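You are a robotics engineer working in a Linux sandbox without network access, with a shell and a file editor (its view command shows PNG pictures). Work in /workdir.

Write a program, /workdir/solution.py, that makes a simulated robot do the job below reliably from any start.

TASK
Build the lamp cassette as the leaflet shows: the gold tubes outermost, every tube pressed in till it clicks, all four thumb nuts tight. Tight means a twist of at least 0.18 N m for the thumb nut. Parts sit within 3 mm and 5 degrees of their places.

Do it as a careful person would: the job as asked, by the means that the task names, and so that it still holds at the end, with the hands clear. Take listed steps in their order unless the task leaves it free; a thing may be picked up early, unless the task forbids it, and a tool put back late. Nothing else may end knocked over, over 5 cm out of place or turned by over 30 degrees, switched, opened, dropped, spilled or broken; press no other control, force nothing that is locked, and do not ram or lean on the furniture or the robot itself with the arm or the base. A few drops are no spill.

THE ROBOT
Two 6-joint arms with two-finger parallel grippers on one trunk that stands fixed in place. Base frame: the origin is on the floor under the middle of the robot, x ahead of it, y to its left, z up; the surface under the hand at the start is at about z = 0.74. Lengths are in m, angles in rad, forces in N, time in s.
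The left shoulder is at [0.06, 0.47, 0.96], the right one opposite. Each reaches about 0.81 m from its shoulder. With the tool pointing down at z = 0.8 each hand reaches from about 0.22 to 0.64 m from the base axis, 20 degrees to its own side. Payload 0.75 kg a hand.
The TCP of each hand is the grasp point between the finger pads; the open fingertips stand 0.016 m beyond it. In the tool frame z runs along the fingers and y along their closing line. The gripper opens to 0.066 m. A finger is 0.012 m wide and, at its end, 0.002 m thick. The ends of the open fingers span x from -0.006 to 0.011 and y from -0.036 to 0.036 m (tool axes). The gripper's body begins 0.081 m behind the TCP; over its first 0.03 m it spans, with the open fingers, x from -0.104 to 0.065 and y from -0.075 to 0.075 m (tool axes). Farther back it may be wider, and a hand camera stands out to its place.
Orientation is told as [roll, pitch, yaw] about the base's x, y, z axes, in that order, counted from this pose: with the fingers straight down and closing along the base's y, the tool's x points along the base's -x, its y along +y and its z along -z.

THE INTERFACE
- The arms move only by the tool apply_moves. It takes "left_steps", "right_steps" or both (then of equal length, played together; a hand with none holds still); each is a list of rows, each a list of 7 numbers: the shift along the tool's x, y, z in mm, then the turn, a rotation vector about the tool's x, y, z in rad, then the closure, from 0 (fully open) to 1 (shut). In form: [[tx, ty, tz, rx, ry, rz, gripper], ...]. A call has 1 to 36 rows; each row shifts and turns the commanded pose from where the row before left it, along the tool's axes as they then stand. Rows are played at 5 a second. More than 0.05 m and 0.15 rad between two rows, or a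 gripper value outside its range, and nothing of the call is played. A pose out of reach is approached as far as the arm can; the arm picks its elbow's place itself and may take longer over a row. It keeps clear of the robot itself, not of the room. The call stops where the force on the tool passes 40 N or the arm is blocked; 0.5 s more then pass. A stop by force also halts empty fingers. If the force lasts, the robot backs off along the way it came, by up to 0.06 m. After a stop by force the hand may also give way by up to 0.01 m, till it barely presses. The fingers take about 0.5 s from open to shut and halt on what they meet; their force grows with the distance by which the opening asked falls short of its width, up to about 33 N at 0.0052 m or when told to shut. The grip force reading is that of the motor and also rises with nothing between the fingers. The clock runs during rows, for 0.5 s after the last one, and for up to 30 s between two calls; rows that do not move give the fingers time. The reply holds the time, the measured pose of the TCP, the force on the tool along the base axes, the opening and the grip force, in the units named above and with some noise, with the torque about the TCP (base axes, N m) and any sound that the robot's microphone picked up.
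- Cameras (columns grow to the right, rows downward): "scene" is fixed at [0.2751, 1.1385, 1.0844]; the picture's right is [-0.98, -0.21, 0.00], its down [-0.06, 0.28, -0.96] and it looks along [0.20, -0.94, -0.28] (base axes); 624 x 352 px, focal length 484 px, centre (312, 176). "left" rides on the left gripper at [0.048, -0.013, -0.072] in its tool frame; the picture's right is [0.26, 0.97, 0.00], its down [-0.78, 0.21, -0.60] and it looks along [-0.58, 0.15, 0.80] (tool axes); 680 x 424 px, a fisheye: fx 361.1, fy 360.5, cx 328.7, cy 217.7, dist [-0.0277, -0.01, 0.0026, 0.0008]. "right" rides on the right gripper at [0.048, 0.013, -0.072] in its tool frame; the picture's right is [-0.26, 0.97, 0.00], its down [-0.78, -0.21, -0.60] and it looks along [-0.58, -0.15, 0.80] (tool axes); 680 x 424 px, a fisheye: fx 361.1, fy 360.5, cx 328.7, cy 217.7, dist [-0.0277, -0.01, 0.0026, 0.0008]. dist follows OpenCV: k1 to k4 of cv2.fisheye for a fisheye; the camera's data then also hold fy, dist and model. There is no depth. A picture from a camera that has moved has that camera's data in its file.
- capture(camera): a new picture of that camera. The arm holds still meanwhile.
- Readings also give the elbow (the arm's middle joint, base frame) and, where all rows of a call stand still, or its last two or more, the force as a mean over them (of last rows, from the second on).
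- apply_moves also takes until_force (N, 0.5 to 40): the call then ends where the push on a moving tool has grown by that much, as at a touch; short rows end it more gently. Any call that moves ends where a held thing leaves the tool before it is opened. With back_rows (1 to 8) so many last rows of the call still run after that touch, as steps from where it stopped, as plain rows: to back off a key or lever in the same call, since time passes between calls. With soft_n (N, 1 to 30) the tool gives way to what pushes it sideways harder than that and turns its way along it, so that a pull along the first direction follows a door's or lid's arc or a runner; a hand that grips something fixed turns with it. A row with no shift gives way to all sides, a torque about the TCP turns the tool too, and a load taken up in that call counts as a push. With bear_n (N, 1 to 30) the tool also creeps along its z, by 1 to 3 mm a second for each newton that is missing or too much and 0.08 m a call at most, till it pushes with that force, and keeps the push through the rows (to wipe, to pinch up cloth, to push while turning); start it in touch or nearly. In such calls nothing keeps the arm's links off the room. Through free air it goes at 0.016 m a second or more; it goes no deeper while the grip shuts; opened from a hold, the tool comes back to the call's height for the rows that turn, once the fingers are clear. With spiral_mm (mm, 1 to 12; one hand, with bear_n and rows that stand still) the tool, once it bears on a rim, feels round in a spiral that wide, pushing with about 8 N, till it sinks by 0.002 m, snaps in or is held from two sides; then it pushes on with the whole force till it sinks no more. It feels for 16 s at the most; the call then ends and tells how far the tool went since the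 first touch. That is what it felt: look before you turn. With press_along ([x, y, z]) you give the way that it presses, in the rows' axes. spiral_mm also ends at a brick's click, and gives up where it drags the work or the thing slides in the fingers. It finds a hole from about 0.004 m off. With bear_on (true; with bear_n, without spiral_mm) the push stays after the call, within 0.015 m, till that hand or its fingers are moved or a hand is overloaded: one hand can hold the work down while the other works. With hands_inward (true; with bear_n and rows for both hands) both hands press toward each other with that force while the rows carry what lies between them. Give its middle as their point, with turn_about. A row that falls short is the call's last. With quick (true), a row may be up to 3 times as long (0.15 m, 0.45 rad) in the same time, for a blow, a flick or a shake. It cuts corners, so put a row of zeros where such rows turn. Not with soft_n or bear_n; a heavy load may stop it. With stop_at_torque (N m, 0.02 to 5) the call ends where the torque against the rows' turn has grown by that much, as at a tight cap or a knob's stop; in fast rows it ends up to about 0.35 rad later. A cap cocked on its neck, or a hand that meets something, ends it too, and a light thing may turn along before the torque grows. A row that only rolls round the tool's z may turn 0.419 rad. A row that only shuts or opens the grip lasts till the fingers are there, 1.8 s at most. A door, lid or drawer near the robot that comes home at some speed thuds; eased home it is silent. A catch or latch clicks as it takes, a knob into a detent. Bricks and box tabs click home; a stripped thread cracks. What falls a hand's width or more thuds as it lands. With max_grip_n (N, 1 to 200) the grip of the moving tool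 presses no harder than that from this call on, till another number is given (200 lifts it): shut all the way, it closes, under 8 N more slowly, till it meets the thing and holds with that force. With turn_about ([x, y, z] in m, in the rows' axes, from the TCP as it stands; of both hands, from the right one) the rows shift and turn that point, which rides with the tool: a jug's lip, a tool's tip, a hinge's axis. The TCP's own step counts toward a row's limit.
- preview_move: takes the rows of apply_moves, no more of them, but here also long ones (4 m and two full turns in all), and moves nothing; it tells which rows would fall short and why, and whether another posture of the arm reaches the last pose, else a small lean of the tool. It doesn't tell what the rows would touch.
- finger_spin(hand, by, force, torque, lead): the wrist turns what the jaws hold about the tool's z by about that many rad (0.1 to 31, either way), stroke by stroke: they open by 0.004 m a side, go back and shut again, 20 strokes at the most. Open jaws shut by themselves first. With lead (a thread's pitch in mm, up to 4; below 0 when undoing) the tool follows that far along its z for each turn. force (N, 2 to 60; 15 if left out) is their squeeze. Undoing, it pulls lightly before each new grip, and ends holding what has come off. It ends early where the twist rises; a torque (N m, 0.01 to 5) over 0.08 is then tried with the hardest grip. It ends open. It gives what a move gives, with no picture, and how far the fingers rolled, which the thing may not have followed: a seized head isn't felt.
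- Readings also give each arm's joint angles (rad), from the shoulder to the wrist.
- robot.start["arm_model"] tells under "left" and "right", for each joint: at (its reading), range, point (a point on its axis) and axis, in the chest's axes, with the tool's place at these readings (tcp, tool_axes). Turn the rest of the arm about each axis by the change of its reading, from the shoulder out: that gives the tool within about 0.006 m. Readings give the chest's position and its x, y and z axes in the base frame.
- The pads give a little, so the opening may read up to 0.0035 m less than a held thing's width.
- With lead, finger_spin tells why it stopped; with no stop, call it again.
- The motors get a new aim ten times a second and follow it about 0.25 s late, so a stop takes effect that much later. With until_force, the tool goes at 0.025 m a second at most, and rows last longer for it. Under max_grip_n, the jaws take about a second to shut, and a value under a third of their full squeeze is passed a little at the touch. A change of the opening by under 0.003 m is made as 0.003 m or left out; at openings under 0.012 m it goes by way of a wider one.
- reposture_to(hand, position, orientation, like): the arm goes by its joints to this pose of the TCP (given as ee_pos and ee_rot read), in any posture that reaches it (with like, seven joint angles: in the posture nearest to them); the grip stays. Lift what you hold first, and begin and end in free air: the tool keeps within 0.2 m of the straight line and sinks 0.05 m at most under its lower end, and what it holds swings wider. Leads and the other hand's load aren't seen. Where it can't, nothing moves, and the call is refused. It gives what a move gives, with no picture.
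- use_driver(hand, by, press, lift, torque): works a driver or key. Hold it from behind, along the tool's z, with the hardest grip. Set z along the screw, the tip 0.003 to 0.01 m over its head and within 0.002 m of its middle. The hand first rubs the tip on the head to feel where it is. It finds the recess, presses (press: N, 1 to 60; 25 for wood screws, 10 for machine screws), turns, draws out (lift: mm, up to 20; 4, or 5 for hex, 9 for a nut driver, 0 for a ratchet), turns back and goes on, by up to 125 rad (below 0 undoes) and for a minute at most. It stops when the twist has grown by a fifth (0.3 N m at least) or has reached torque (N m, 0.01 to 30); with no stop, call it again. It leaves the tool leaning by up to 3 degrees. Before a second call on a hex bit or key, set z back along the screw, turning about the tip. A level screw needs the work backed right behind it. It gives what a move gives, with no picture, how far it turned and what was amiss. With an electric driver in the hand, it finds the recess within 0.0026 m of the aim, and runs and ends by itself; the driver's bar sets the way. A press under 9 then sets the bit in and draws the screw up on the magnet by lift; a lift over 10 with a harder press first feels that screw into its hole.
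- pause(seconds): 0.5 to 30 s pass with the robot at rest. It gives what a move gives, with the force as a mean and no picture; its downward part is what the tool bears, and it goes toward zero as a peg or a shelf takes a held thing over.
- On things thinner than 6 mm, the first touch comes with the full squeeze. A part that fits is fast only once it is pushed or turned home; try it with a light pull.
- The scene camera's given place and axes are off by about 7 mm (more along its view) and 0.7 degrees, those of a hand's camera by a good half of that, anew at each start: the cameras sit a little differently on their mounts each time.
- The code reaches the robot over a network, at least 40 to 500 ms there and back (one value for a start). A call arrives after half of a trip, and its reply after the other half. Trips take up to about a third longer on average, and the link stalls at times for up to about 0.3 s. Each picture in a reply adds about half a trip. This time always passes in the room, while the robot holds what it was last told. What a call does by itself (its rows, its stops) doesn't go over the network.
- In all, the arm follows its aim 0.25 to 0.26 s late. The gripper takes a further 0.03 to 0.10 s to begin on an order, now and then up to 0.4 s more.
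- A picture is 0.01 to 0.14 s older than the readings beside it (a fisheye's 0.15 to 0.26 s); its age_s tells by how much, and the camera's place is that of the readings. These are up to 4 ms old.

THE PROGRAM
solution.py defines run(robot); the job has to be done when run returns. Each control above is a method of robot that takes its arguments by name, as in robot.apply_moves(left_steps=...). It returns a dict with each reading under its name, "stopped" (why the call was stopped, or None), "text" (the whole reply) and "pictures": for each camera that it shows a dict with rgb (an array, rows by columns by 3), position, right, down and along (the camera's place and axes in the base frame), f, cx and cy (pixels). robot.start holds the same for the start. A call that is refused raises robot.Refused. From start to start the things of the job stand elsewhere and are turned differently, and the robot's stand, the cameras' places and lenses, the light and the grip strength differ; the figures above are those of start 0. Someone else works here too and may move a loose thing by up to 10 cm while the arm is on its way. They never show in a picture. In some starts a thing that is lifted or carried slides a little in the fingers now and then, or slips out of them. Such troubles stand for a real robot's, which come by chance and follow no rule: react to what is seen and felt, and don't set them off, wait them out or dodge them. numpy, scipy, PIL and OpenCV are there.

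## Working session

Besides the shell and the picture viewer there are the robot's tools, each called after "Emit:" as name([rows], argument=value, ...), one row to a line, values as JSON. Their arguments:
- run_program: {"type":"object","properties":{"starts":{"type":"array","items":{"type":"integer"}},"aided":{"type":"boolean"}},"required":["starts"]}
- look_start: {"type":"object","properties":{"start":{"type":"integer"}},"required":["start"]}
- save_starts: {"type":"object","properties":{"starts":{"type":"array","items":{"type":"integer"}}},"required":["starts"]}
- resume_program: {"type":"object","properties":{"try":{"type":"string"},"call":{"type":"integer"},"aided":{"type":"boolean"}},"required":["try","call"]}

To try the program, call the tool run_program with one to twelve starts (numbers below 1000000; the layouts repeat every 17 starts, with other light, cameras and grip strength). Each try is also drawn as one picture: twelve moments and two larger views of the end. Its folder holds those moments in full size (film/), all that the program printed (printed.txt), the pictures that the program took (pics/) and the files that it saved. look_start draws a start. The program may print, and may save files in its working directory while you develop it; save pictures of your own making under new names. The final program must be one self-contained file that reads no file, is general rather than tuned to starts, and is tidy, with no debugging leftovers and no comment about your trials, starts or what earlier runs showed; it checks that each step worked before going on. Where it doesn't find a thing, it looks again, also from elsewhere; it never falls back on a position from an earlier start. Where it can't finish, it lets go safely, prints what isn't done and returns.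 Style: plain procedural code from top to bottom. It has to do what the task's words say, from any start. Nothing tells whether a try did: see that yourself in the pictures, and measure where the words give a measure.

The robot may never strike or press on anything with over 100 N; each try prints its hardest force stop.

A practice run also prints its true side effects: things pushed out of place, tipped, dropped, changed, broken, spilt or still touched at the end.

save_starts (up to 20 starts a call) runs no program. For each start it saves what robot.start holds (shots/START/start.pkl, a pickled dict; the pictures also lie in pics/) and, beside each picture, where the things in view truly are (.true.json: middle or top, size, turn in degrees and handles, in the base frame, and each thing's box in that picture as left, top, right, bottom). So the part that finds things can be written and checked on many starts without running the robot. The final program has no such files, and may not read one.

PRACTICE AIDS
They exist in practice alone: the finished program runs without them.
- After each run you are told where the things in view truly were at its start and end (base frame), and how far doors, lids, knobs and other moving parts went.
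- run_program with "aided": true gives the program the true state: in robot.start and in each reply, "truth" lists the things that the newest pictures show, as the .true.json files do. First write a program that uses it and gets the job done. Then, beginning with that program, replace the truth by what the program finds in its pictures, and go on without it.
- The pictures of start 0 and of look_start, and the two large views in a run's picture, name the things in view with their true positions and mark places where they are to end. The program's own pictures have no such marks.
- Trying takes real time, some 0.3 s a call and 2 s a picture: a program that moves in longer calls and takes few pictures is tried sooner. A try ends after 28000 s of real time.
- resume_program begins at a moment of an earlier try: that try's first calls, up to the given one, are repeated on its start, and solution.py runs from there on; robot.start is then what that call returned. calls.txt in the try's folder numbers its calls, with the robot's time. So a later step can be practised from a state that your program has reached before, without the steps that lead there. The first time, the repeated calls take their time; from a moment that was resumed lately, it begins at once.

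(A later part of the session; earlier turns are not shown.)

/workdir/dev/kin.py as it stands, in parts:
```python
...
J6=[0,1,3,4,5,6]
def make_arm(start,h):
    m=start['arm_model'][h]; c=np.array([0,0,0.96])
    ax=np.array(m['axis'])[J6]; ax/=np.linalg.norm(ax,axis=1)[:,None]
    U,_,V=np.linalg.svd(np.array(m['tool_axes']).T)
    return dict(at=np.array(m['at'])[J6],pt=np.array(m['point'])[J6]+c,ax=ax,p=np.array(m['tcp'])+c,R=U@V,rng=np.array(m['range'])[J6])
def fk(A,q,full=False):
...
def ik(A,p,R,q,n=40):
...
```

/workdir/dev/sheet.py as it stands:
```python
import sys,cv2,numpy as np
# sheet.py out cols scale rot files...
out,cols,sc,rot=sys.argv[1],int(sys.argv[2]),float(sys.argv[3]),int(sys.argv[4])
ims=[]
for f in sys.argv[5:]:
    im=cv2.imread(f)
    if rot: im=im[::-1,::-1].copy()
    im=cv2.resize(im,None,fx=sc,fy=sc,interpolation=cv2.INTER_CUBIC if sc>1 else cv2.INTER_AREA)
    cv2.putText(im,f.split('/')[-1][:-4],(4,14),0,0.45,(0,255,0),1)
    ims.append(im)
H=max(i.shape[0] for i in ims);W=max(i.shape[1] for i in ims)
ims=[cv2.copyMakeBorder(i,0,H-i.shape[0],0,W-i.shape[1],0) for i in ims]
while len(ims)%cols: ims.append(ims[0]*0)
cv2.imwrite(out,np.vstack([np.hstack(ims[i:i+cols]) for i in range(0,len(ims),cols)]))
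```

Emit:
run_program(starts=[15], aided=true)

```text
start 15: the program ran to its end; ended at 233 s after 157 calls; force stops 0; side effects: none; picture: runs/004_start15/film.png
truly, at the start (base frame, m): cassette housing middle [0.325, 0.153, 0.771], turned 179.0 degrees; wire guard middle [0.407, -0.073, 0.753], turned 84.0 degrees; end cover middle [0.426, 0.629, 0.75], turned -66.0 degrees; end cover middle [0.363, -0.325, 0.75], turned -157.0 degrees; gold quartz tube middle [0.33, 0.402, 0.761], turned -84.0 degrees; ruby quartz tube middle [0.297, 0.398, 0.761], turned -84.0 degrees; ruby quartz tube middle [0.364, 0.406, 0.761], turned -84.0 degrees; ruby quartz tube middle [0.466, 0.417, 0.761], turned -84.0 degrees; ruby quartz tube middle [0.398, 0.409, 0.761], turned -84.0 degrees; gold quartz tube middle [0.432, 0.413, 0.761], turned -84.0 degrees; thumb nut middle [0.21, 0.402, 0.749], turned -114.0 degrees; thumb nut middle [0.23, 0.479, 0.749], turned -161.0 degrees; thumb nut middle [0.51, 0.266, 0.749], turned -135.0 degrees; thumb nut middle [0.203, 0.315, 0.749], turned 39.0 degrees; lamp cradle middle [0.383, 0.408, 0.749], turned -84.0 degrees; cassette leaflet middle [0.662, 0.065, 0.873], turned -95.0 degrees
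truly, at the end (base frame, m): cassette housing middle [0.325, 0.153, 0.771], turned 179.0 degrees; wire guard middle [0.407, -0.073, 0.753], turned 84.0 degrees; end cover middle [0.426, 0.629, 0.75], turned -66.0 degrees; end cover middle [0.363, -0.325, 0.75], turned -157.0 degrees; gold quartz tube middle [0.33, 0.402, 0.761], turned -84.0 degrees; ruby quartz tube middle [0.297, 0.398, 0.761], turned -84.0 degrees; ruby quartz tube middle [0.364, 0.406, 0.761], turned -84.0 degrees; ruby quartz tube middle [0.466, 0.417, 0.761], turned -84.0 degrees; ruby quartz tube middle [0.398, 0.409, 0.761], turned -84.0 degrees; gold quartz tube middle [0.432, 0.413, 0.761], turned -84.0 degrees; thumb nut middle [0.23, 0.479, 0.749], turned -161.0 degrees; thumb nut middle [0.51, 0.266, 0.749], turned -135.0 degrees; cassette leaflet middle [0.662, 0.065, 0.873], turned -95.0 degrees; lamp cradle middle [0.383, 0.408, 0.749], turned -84.0 degrees; wire spool middle [0.77, -0.32, 0.77], turned -70.0 degrees
0, 1.4, 3.5] w 0.0661 None []
C t 176.9 cmd [0.4079 0.6195 0.9156] err [ -4.4  -0.9 -14.3] [-1.2   1.54  0.65] F [-1.3, 0.3, -8.4] w 0.0661 None []
C t 179.4 cmd [0.4245 0.6285 0.819 ] err [2.8 1.2 3.8] [-0.51 -0.69  0.17] F [2.6, -0.2, 5.0] w 0.0661 None []
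C t 182.4 cmd [0.4066 0.6353 0.9156] err [ -5.5  -1.9 -14.7] [-1.48  1.18  0.82] F [-0.4, 0.3, -8.9] w 0.0661 None []
C t 184.9 cmd [0.4246 0.6297 0.819 ] err [1.  0.3 5. ] [-0.34 -0.81  0.12] F [3.6, 0.6, 4.8] w 0.0661 None []
 t 188.0 cmd [0.35 0.45 1.  ] err [-0.2  5.4 -8.4] [-0.12  1.2   0.23] F [0.4, 0.3, -6.8] w 0.0661 None []
 t 190.2 cmd [ 0.35 -0.15  1.  ] err [-3.7 -5.3  3.8] [ 0.69 -0.23  0.12] F [-8.0, -10.2, -5.9] w 0.0661 None []
G t 192.2 cmd [ 0.3772 -0.059   0.964 ] err [ 1.3 -1.4  3.9] [ 0.51 -0.4  -0.05] F [-13.6, -17.5, -6.0] w 0.0661 None []
G t 194.6 cmd [ 0.3956 -0.0698  0.8472] err [-0.5  5.9 10. ] [ 0.8  -0.29 -0.11] F [2.5, 3.7, 4.6] w 0.0661 None []
G t 197.7 cmd [ 0.3762 -0.0846  0.964 ] err [ -0.4  -0.5 -16.1] [-1.35  1.16 -0.45] F [0.0, -1.1, -7.7] w 0.0661 None []
G t 200.1 cmd [ 0.3968 -0.0789  0.8472] err [1.  4.  9.8] [ 0.98 -0.39 -0.11] F [1.7, 3.4, 5.0] w 0.0661 None []
G t 203.2 cmd [ 0.393  -0.1028  0.964 ] err [ -1.8  -0.9 -13.8] [-1.2   1.2  -0.36] F [-0.3, -1.3, -6.2] w 0.0661 None []
G t 205.6 cmd [ 0.4038 -0.0844  0.8472] err [ 3.3  2.2 12.6] [ 0.92 -0.69 -0.01] F [2.4, 3.4, 4.6] w 0.0661 None []
G t 209.3 cmd [ 0.3741 -0.0717  0.964 ] err [  1.8  -1.1 -14. ] [-1.31  0.75  0.16] F [-1.6, -2.6, -7.0] w 0.0661 None []
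G t 211.7 cmd [ 0.3953 -0.0745  0.8472] err [ 1.3  6.  12.8] [ 1.2  -0.49 -0.05] F [2.0, 2.8, 4.0] w 0.0661 None []
G t 215.6 cmd [ 0.3963 -0.0419  0.964 ] err [-1.2 -0.8  6.5] [ 0.4  -0.49  0.4 ] F [-16.0, -19.3, -5.8] w 0.0661 None []
G t 218.1 cmd [ 0.4014 -0.0626  0.8472] err [0.5 1.  9.5] [ 0.97 -0.18 -0.06] F [2.8, 3.2, 5.2] w 0.0661 None []
G t 220.9 cmd [ 0.4157 -0.0413  0.964 ] err [-0.7 -0.1  3.7] [ 0.44 -0.21  0.37] F [-6.0, -6.5, 0.3] w 0.0661 None []
G t 223.4 cmd [ 0.4082 -0.0612  0.8472] err [ 3.1  0.7 10.2] [ 1.16 -0.32 -0.  ] F [3.5, 2.3, 5.1] w 0.0661 None []
 t 227.1 cmd [ 0.35 -0.15  1.  ] err [ 2.1  3.  -7.7] [-0.29  0.69 -0.23] F [10.3, 12.6, 1.4] w 0.0661 None []
 t 229.9 cmd [ 0.53 -0.06  0.92] err [-2.9 -2.4  2.3] [ 0.43  0.28 -0.23] F [-13.2, -14.5, -0.4] w 0.0661 None []
 UNREACHABLE [0.53 0.02 0.92] [ 0.  -0.6  0. ]
 t 232.6 cmd [ 0.53 -0.06  0.85] err [1.6 2.8 8. ] [ 1.08 -0.3  -0.28] F [3.4, 2.8, 5.0] w 0.0661 None []
```

```bash
cd /workdir; grep -c . runs/004_start15/printed.txt; grep -E "UNREACH|low|out of" runs/004_start15/printed.txt; cat > dev/ex.py <<'E'
import pickle,sys,cv2,os
run=sys.argv[1]
L=pickle.load(open(f'runs/{run}/log.pkl','rb'))
os.makedirs(f'd/{run}',exist_ok=True)
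n=0
for e in L[1:]:
    tag,r=e[:2]
    for c,p in r.get('pictures',{}).items():
        cv2.imwrite(f'd/{run}/{n:03d}_{tag}.png',p['rgb'][:,:,::-1]); n+=1
print(n)
E
python3 dev/ex.py 004_start15; ls d/004_start15; python3 dev/sheet.py v/a.png 4 0.5 1 d/004_start15/*_H.png
```

```text
84
Hc UNREACHABLE [0.2363 0.2321 0.849 ] [0.  0.  2.2]
 UNREACHABLE [0.53 0.02 0.92] [ 0.  -0.6  0. ]
75
000_H.png
001_H.png
002_H.png
003_H.png
004_H.png
005_H.png
006_H.png
007_H.png
008_H.png
009_H.png
010_H.png
011_H.png
012_H.png
013_H.png
014_H.png
015_H.png
016_H.png
017_H.png
018_H.png
019_H.png
020_Hc.png
021_Hc.png
022_Hc.png
023_Hc.png
024_Hc.png
025_Hc.png
026_Hc.png
027_Hc.png
028_Hc.png
029_Hc.png
030_Hc.png
031_Hc.png
032_Hc.png
033_Hc.png
034_Hc.png
035_T.png
036_T.png
037_T.png
038_T.png
039_T.png
040_T.png
041_T.png
042_T.png
043_T.png
044_T.png
045_T.png
046_T.png
047_N.png
048_N.png
049_N.png
050_C.png
051_C.png
052_C.png
053_C.png
054_C.png
055_C.png
056_C.png
057_C.png
058_C.png
059_C.png
060_G.png
061_G.png
062_G.png
063_G.png
064_G.png
065_G.png
066_G.png
067_G.png
068_G.png
069_G.png
070_G.png
071_G.png
072_L.png
073_L.png
074_L.png
```

View /workdir/v/a.png

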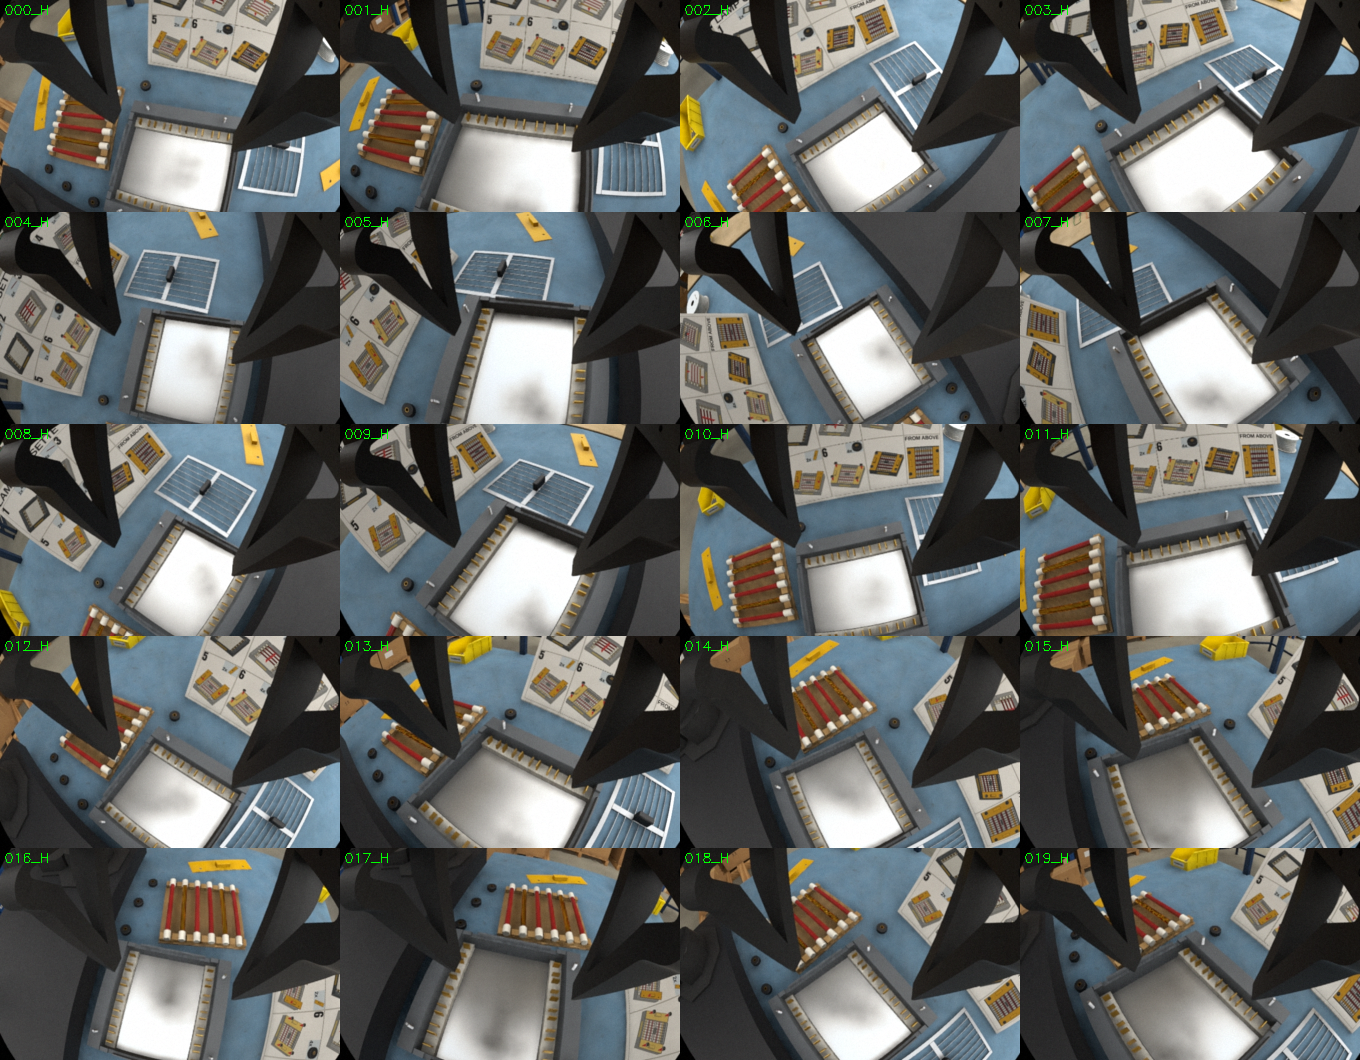

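```bash
cd /workdir; python3 dev/sheet.py v/a.png 2 1 1 d/004_start15/0{20,23,24,26,29,31}_Hc.png; python3 dev/sheet.py v/b.png 2 1 1 d/004_start15/0{36_T,40_T,47_N,53_C,61_G,65_G}.png; python3 dev/sheet.py v/c.png 1 2 1 d/004_start15/07{2,4}_L.png
```

```text
(no output)
```

View /workdir/v/a.png

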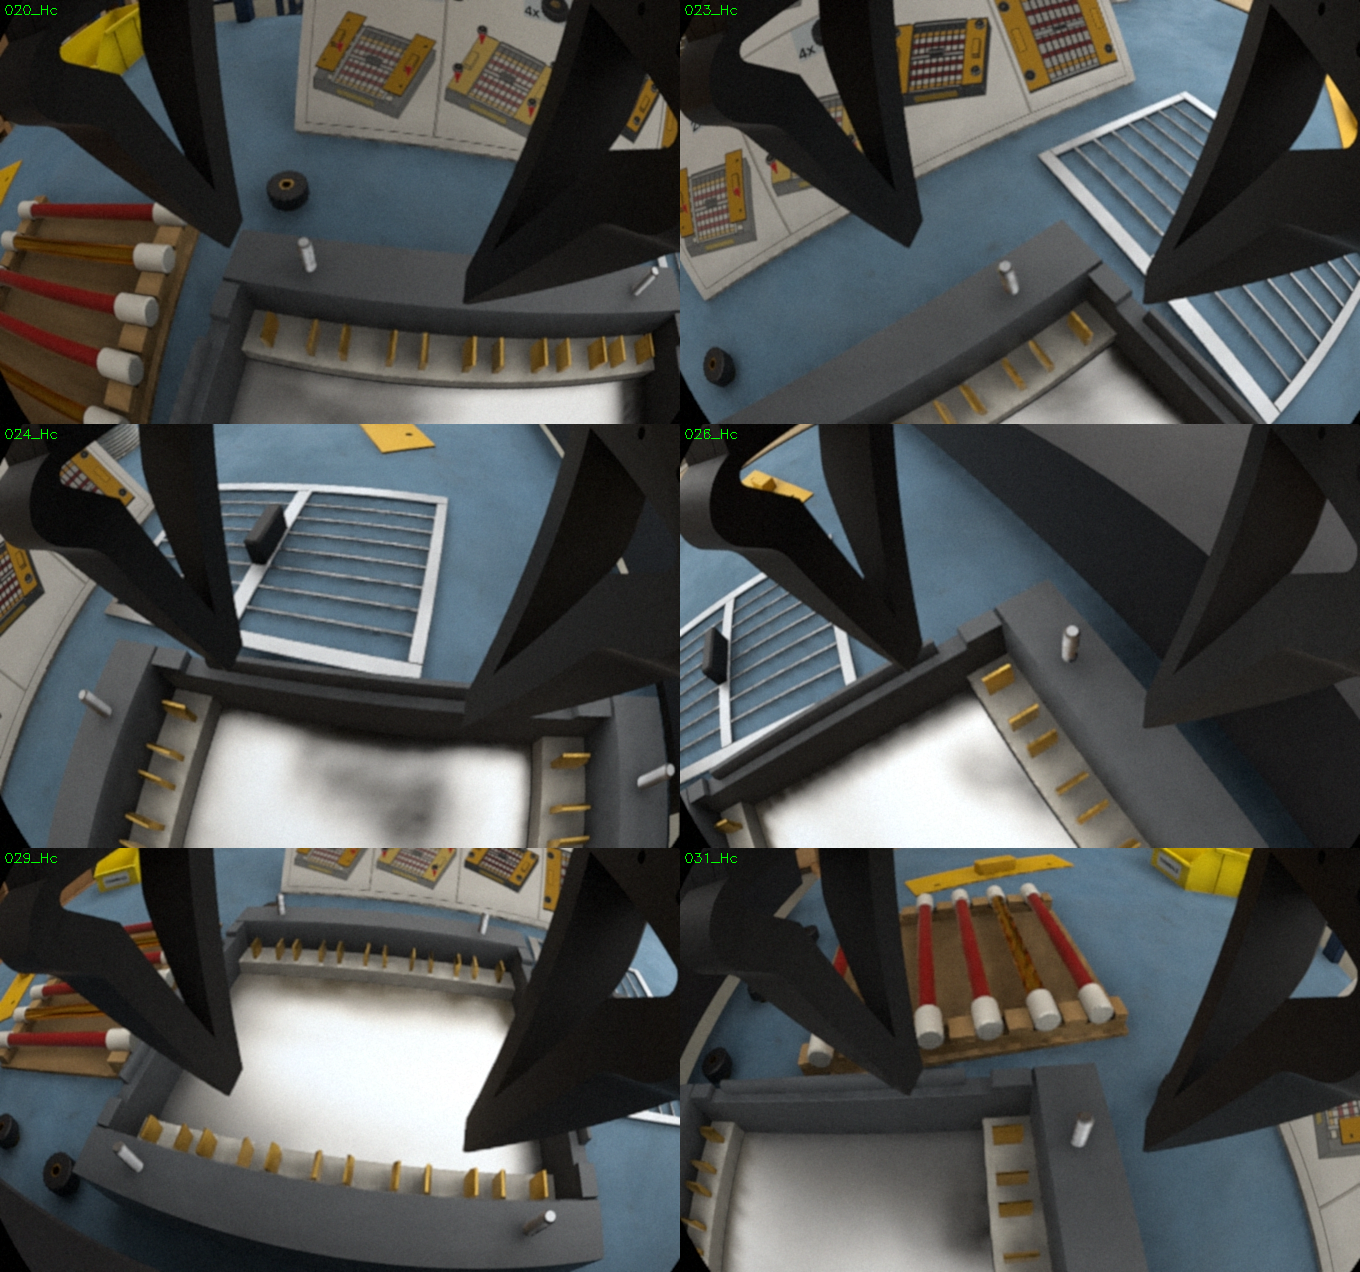

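View /workdir/v/b.png

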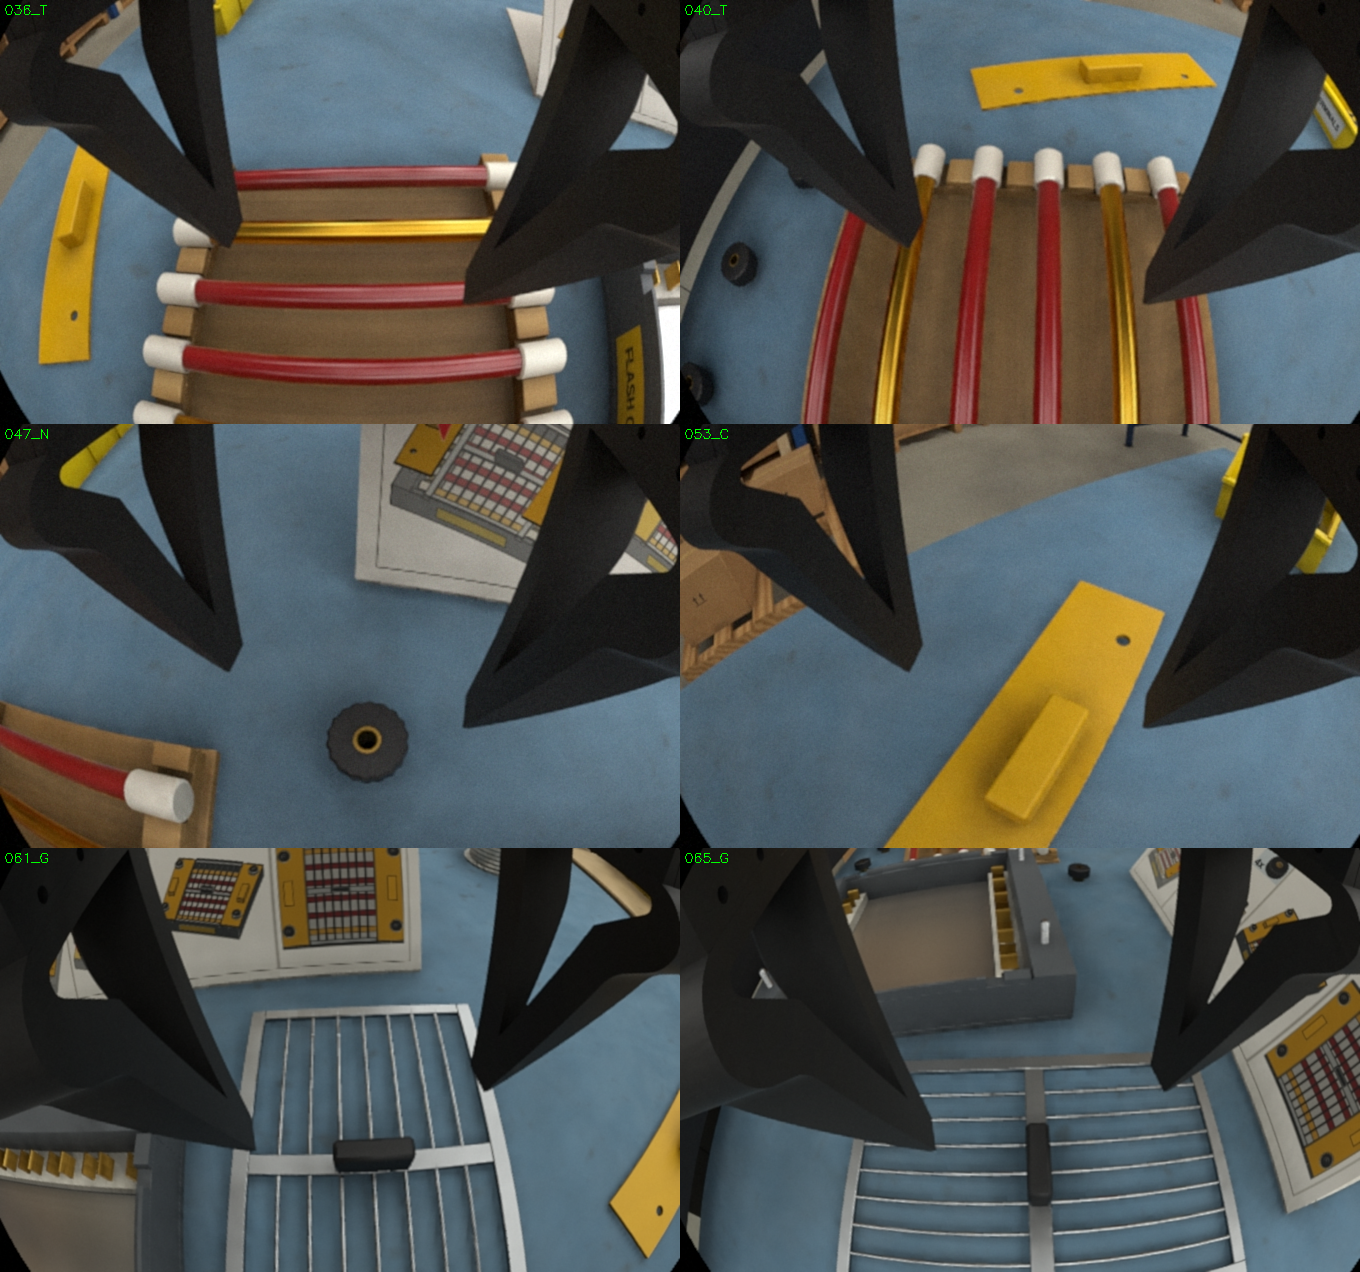

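View /workdir/v/c.png

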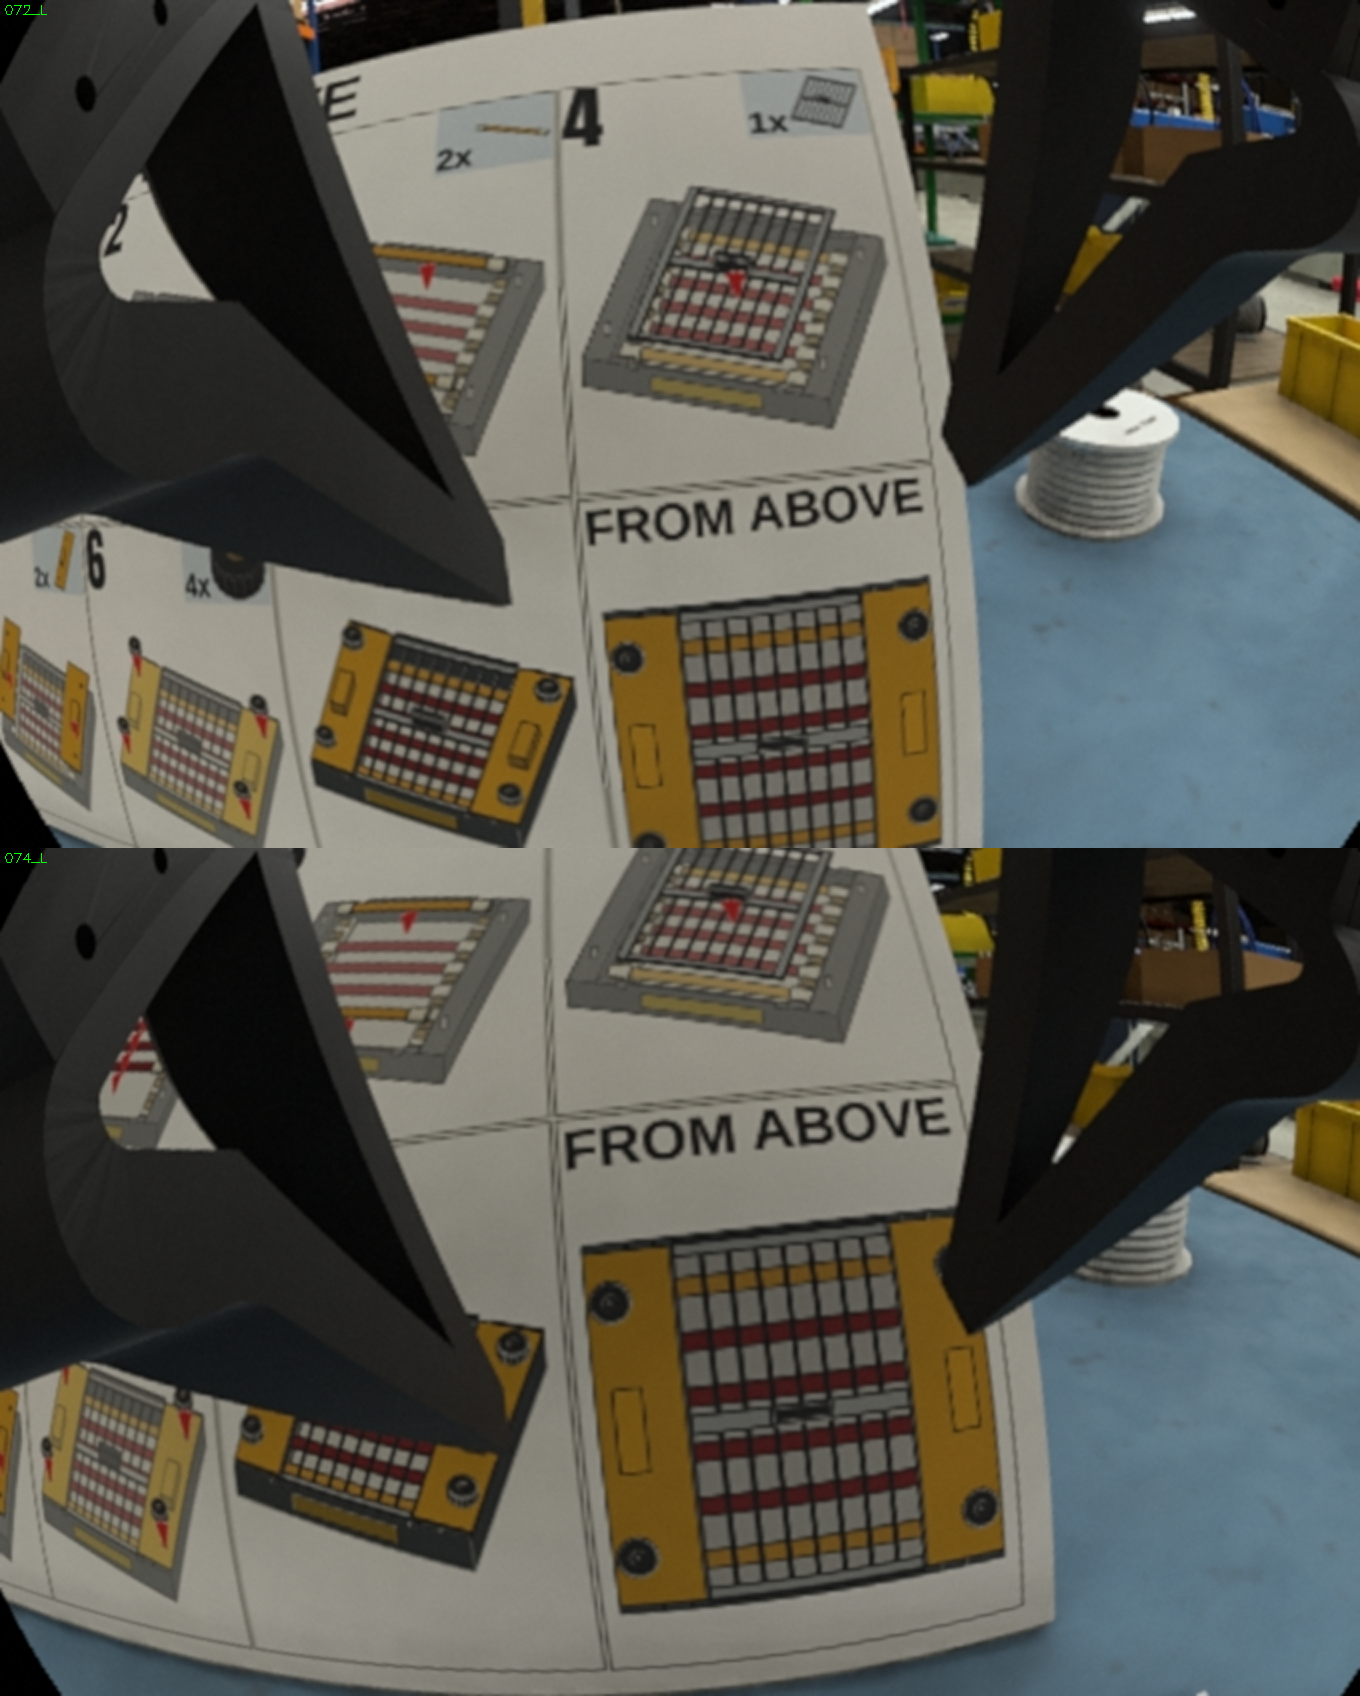

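```bash
cd /workdir; python3 -c "import matplotlib; print(matplotlib.__version__)"; cat > dev/t2.py <<'E'
import sys; sys.path.insert(0,'dev')
from kin import *
import pickle
np.set_printoptions(precision=1,suppress=True,linewidth=200)
L=pickle.load(open('runs/004_start15/log.pkl','rb'))
h='left'
A=make_arm(L[0][1],h)
qp=None
for t,r,c in L:
    if h+'_ee_pos' not in r: continue
    q=np.array(r[h+'_joint angles'])[J6]
    qc,e=ik(A,c[h][0],c[h][1],q)
    if qp is not None and np.abs(qc-qp).max()>1e-3:
        p,R,J,_,_=fk(A,q,True)
        tau=J.T@np.r_[r[h+'_ft_force'],r[h+'_torque']]
        print(t.ljust(3),'dq',' '.join('%5.0f'%x for x in (qc-qp)*1000),' err',' '.join('%5.1f'%x for x in (q-qc)*1000),' tau',' '.join('%5.2f'%x for x in tau),' q',' '.join('%5.2f'%x for x in q[[1,2,4]]))
    qp=qc
E
python3 dev/t2.py | head -70
```

```text
H   dq   457   665  -850   224   382   510  err   1.8  -9.8  18.9  -8.7 -11.7  -3.2  tau  0.38  1.31  4.78 -0.45  3.21  0.02  q  0.41  1.04  1.89
H   dq   185  -252   659  -223  -614   134  err  -2.0  32.0 -13.0  -9.7   7.8   2.9  tau -0.00 -0.18 -4.58  0.03 -2.93 -0.01  q  0.20  1.67  1.29
H   dq   -68   297  -732    33   734  -858  err   5.4  -4.2   7.1  -6.0   0.2   7.0  tau  0.11  1.59  4.78  0.02  3.02  0.06  q  0.46  0.96  2.02
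H   dq     9  -372   833   -34  -759    -1  err  -1.8  29.0  -3.8  -5.1  -1.8   3.0  tau -0.27 -0.14 -3.81 -0.05 -2.34  0.05  q  0.12  1.78  1.26
H   dq    93   258  -653  -169   645  -713  err   1.6  -0.5   5.1  -4.2  -3.2   3.9  tau -0.71  1.20  4.64  0.18  2.80  0.02  q  0.35  1.14  1.90
H   dq  -178  -254   647   168  -644  -142  err  12.5  33.2 -18.5 -11.4  10.9  17.1  tau -0.18 -0.23 -4.18 -0.13 -2.53  0.03  q  0.13  1.76  1.27
H   dq   224    75  -386  -286   405  -521  err   2.5  -1.4   2.9  -4.7   3.8   3.8  tau -1.17  0.88  4.49  0.24  2.64 -0.00  q  0.17  1.40  1.67
H   dq  -275    -2   289   285  -381  -260  err   5.4   9.8 -13.0  -8.1   2.4   8.9  tau  0.46 -1.51 -3.08  0.12 -1.21 -0.01  q  0.18  1.67  1.29
H   dq   184   251  -659   -76   699  1263  err   4.5  -4.7   6.9 -14.1   1.4  -1.0  tau -0.03  1.82  5.02  0.18  2.92 -0.00  q  0.42  1.03  1.99
H   dq   -93  -337   773    77  -727   -72  err  10.1  23.2  -4.5  -9.7   5.7   9.7  tau  0.35 -0.18 -4.16  0.09 -2.54  0.01  q  0.11  1.79  1.26
H   dq   -24   380  -843   140   732   816  err   8.1  -7.5   9.0 -12.8  -4.9   2.1  tau  0.27  2.19  5.04 -0.28  2.98 -0.01  q  0.46  0.96  1.99
H   dq   106  -342   793  -139  -720    66  err   1.3  30.3  -9.6  -5.4   7.8   6.2  tau -0.05 -0.14 -4.47  0.05 -2.82  0.02  q  0.15  1.74  1.28
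H   dq  -210   220  -600   278   500   629  err   5.6  -7.3   7.0  -9.2  -5.7  -1.9  tau  0.81  1.57  4.84 -0.40  2.96 -0.01  q  0.34  1.15  1.77
H   dq   238  -121   463  -277  -463   199  err  -0.4  31.8 -10.4  -7.8   5.6   0.6  tau -0.41 -0.55 -4.77 -0.08 -2.95  0.02  q  0.26  1.60  1.31
H   dq  -275    -1  -284   300   274   230  err   6.6  23.5 -12.0 -10.6   9.1   4.1  tau  0.38  2.30  3.01 -0.44  0.91 -0.01  q  0.25  1.31  1.59
H   dq   260    65   190  -300  -245   254  err   7.0  -1.9 -13.0 -10.7   8.3   9.9  tau -0.36 -2.20 -2.20 -0.12 -0.34 -0.00  q  0.29  1.50  1.35
H   dq  -247  -230    30   231     6   393  err   8.1  26.2  -8.0  -9.8   3.4   8.2  tau -0.27  0.15 -3.49  0.23 -2.66  0.01  q  0.08  1.54  1.35
H   dq   199   290  -121  -231    25   229  err  -0.8   2.9   3.2  -7.5  -3.2  -1.0  tau -0.50  1.72  5.19 -0.17  2.91 -0.02  q  0.35  1.43  1.36
H   dq  -200   -75  -171   298   292 -1050  err   5.6  16.9   4.7  -8.2   2.1   9.3  tau  0.14  2.02  2.38 -0.46  0.59  0.01  q  0.29  1.26  1.66
H   dq   257   -10   299  -297  -334   237  err  -5.8   8.9  -4.6  -5.8   1.9  -4.8  tau -0.19 -1.29 -3.56 -0.03 -1.73 -0.01  q  0.27  1.55  1.33
    dq  -101    18   120    -0  -137  -801  err   8.3  -5.1 -10.4  -9.6   7.2  18.3  tau  0.12 -1.98 -2.19 -0.00 -0.40  0.02  q  0.28  1.66  1.20
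Hc  dq  -240   160     9    -0  -169  -240  err   0.6  -8.0   7.6  -5.5   0.9   6.7  tau  0.29  0.54  3.42  0.04  2.33 -0.03  q  0.43  1.69  1.02
Hc  dq   102   110  -191     0    82   102  err  -0.6  -9.6   9.0  -5.6  -0.7   4.4  tau  0.07  1.25  4.88 -0.04  2.86 -0.05  q  0.54  1.50  1.10
Hc  dq    86   137  -247     0   111    86  err  -1.1  -8.3   7.3  -5.6   3.6   2.9  tau -0.36  1.11  4.20 -0.19  2.87 -0.03  q  0.68  1.25  1.22
Hc  dq    24    51   -95    -1    44  -776  err  -2.2   3.3  -6.5 -10.0   7.6   5.6  tau -0.07  2.31  5.68 -0.05  3.64  0.00  q  0.74  1.14  1.26
Hc  dq   162  -134   245    -1  -112  -608  err  -2.0  38.9  -6.6 -11.5   2.1  11.6  tau -0.27 -0.36 -5.07  0.02 -3.54  0.08  q  0.64  1.39  1.15
Hc  dq   151  -178   312     0  -134   151  err   3.7  35.8 -12.0 -15.6   7.6  15.3  tau  0.03 -0.02 -4.56  0.06 -2.89  0.03  q  0.46  1.69  1.02
Hc  dq   -22   -49    82    -1   -34  -751  err   0.4  38.3 -13.7 -15.1   6.3  12.7  tau  0.30  0.42 -3.77  0.02 -2.76 -0.02  q  0.42  1.77  0.98
Hc  dq   -68  -143   231     0   -87   662  err   6.4  29.7 -10.7 -16.4   7.5  12.8  tau  0.51 -0.57 -4.62  0.24 -2.48  0.04  q  0.27  2.01  0.90
Hc  dq   -94  -135   199    -0   -65   -94  err   9.3  30.2  -5.8 -16.3  -4.9  24.7  tau  0.17 -0.03 -3.75  0.12 -2.09  0.04  q  0.13  2.21  0.82
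Hc  dq    99   138  -204     2    66  1668  err   1.5  -6.3   9.9 -16.9  -3.8  17.9  tau -0.43  0.74  4.23 -0.14  2.46 -0.00  q  0.23  2.02  0.89
Hc  dq  -338   315  -528    -0   213   362  err   2.9 -12.6   7.3  -9.8  -0.6   0.1  tau  0.53  1.64  5.19  0.08  2.94 -0.07  q  0.54  1.49  1.10
Hc  dq  -140  -140   242     0  -103   459  err   5.4  25.9  -8.1  -5.8   6.7   3.7  tau  0.42  0.27 -4.26  0.21 -2.80  0.03  q  0.44  1.72  1.01
Hc  dq    97  -223   358    -0  -135   367  err  -6.6  25.0 -12.4  -5.7   8.1   0.6  tau  0.03  0.00 -3.72 -0.08 -2.10 -0.06  q  0.22  2.07  0.87
Hc  dq   248  -127   182    -0   -55   248  err  -1.6  24.5  -2.1 -10.6  -4.6  11.6  tau -0.37  0.19 -3.59 -0.13 -2.04  0.02  q  0.09  2.27  0.81
Hc  dq   -59   312  -477     0   165  -629  err   3.5  -2.8   6.1  -7.9  -5.9  15.7  tau  0.37  0.97  4.29  0.10  2.25 -0.03  q  0.37  1.80  0.97
    dq  -194  -346   120    -0   227 -1194  err   4.5  25.7  -8.1  -5.5  -3.0  17.5  tau  0.18 -0.23 -3.92  0.17 -2.72  0.05  q  0.06  1.90  1.20
T   dq  -454   -72    74    23    96  -462  err  14.9  13.7   7.1   2.3 -14.9  16.1  tau  0.38 -0.05 -3.95  0.46 -2.82  0.09  q -0.03  1.99  1.28
T   dq   -48   280    80    -1  -359   -55  err   6.9  -7.9   0.9   1.6  -7.0   8.9  tau  0.32 -1.43 -0.97  0.19  0.25  0.01  q  0.23  2.06  0.93
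T   dq    41  -249  -117    68   320   825  err  -2.1  13.8  19.8   2.7  -8.2  -3.3  tau -0.25  2.19  1.60 -0.40 -0.48 -0.07  q  0.00  1.97  1.25
T   dq   -86   227   151    14  -369  -125  err   0.4 -14.9   6.4   1.6  -4.9   2.5  tau  0.24 -2.27 -2.38  0.18 -0.29 -0.01  q  0.20  2.10  0.89
T   dq    62  -210  -171     2   301   862  err  -3.6  18.2   6.8  -0.4   3.0  -2.2  tau -0.33  2.19  1.95 -0.25 -0.15 -0.01  q  0.02  1.93  1.19
T   dq   -78   168   236    34  -393  -137  err  -0.5 -18.8   2.9   7.0  -1.8  -1.2  tau  0.36 -1.77 -1.59  0.16 -0.04 -0.05  q  0.15  2.17  0.80
T   dq   110  -216  -179  -116   500 -1370  err  -4.1  15.7  13.1   4.3  -4.9   8.1  tau -0.15  2.01  2.02  0.00 -0.18  0.04  q -0.03  2.00  1.29
T   dq   -48   280    80    -1  -359   -55  err   0.9  -7.9   0.9   5.6  -4.0   4.9  tau  0.23 -2.08 -2.09  0.24 -0.16  0.06  q  0.23  2.06  0.94
T   dq    31  -307   -49   -81   341  -736  err  -2.9  14.6  11.1   2.4  -1.9   7.8  tau -0.51  2.16  1.84 -0.16 -0.43  0.07  q -0.05  2.03  1.28
T   dq    19   295    67   -10  -361    44  err  -2.0 -13.5  -0.0   0.3  -3.4   2.0  tau -0.18 -2.01 -1.93 -0.09 -0.12  0.00  q  0.21  2.08  0.92
T   dq   -50  -301   -61   -38   296  -825  err   6.7  11.4  13.6   2.8  -3.9  12.5  tau  0.59  1.82  0.74  0.48 -0.55  0.04  q -0.06  2.04  1.21
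T   dq    77   264   118   -25  -372   128  err  -1.7 -21.4   7.5   3.7  -3.2   5.6  tau -0.06 -1.97 -2.03 -0.08 -0.19  0.00  q  0.17  2.15  0.84
    dq    -5  -330    79   131   222  1476  err  -5.4  12.0   1.1   1.8  -6.7  -8.6  tau  0.21 -0.12 -3.71  0.05 -2.58 -0.03  q -0.13  2.22  1.06
N   dq   128  1006 -1119    76   299   106  err  -6.8 -17.2  26.7  -3.0 -14.5  -5.4  tau  0.64  1.83  5.36 -0.06  3.62 -0.07  q  0.85  1.13  1.35
N   dq    33  -175   318   -75  -330   855  err  -4.9  35.9  -4.2  -2.8   3.2   1.3  tau -0.32  0.14 -4.56 -0.03 -3.24  0.02  q  0.73  1.41  1.04
N   dq    74  -151   328  -247  -429  -541  err  -3.8  33.0  -8.6  -7.0   9.4  14.9  tau -0.21  0.54 -3.91 -0.13 -2.25  0.13  q  0.57  1.74  0.61
    dq  -286  -471   226   246   498  -471  err  -1.9  21.4  -2.3  -0.1  -8.8  -3.0  tau  0.02 -0.17 -4.17 -0.01 -2.83  0.01  q  0.09  1.97  1.09
C   dq  -589   156  -195   -40   132  -574  err  -8.0  -8.5  20.8   9.2 -12.8  -7.3  tau -0.08  0.90  4.44  0.19  2.33  0.05  q  0.21  1.80  1.22
C   dq   -24   170   110    40  -373   -39  err  -3.8  -9.8   1.2  14.5  -1.9  -6.3  tau -0.03 -1.95 -1.78 -0.05 -0.20 -0.02  q  0.38  1.89  0.86
C   dq    20  -148  -142    43   382   804  err  -2.9  16.7  22.8   8.7 -10.0  -2.7  tau -0.22  2.50  1.69 -0.22 -0.33 -0.04  q  0.26  1.77  1.23
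C   dq   -17   149   140   -42  -381    -2  err   0.4   6.4 -12.5  18.6  -0.5  -5.6  tau  0.37 -2.42 -2.34  0.30 -0.41  0.08  q  0.40  1.87  0.86
C   dq     2  -137  -158    99   336   735  err -10.0  25.9  21.3   6.6  -9.5 -12.1  tau -0.06  2.39  1.15 -0.26 -0.55 -0.04  q  0.28  1.75  1.19
C   dq    -1   140   153   -98  -335    36  err  -5.9  -8.0   1.8  15.1  -4.9 -10.5  tau -0.34 -1.49 -1.28 -0.12 -0.19 -0.02  q  0.39  1.88  0.86
C   dq    20  -173  -104   -41   371 -1534  err  -7.0  26.5  14.8   9.2  -9.8  -0.3  tau -0.34  2.90  2.09 -0.02 -0.30  0.04  q  0.25  1.79  1.23
C   dq   -24   170   110    40  -373   -39  err  -6.8  -4.8  -8.8  16.5   4.1 -13.3  tau  0.52 -2.03 -1.77  0.13 -0.18 -0.03  q  0.39  1.88  0.87
C   dq    14  -189   -83  -101   310  -745  err  -8.5  22.0  23.0  15.9 -16.6  -1.2  tau -0.23  3.12  2.07  0.17 -0.33  0.07  q  0.23  1.83  1.16
C   dq   -16   190    80   101  -309   -57  err  -4.4 -13.2   2.6  15.0   1.4 -12.2  tau  0.39 -2.08 -2.19  0.08 -0.40 -0.04  q  0.38  1.89  0.86
    dq   481  -597   111     1   487  1281  err -19.7  16.7  12.1   3.0  -9.4 -16.9  tau -0.10  1.75  1.61  0.00 -0.34  0.01  q -0.18  2.01  1.34Traceback (most recent call last):
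  File "<string>", line 1, in <module>
    import matplotlib; print(matplotlib.__version__)
    ^^^^^^^^^^^^^^^^^
ModuleNotFoundError: No module named 'matplotlib'
```

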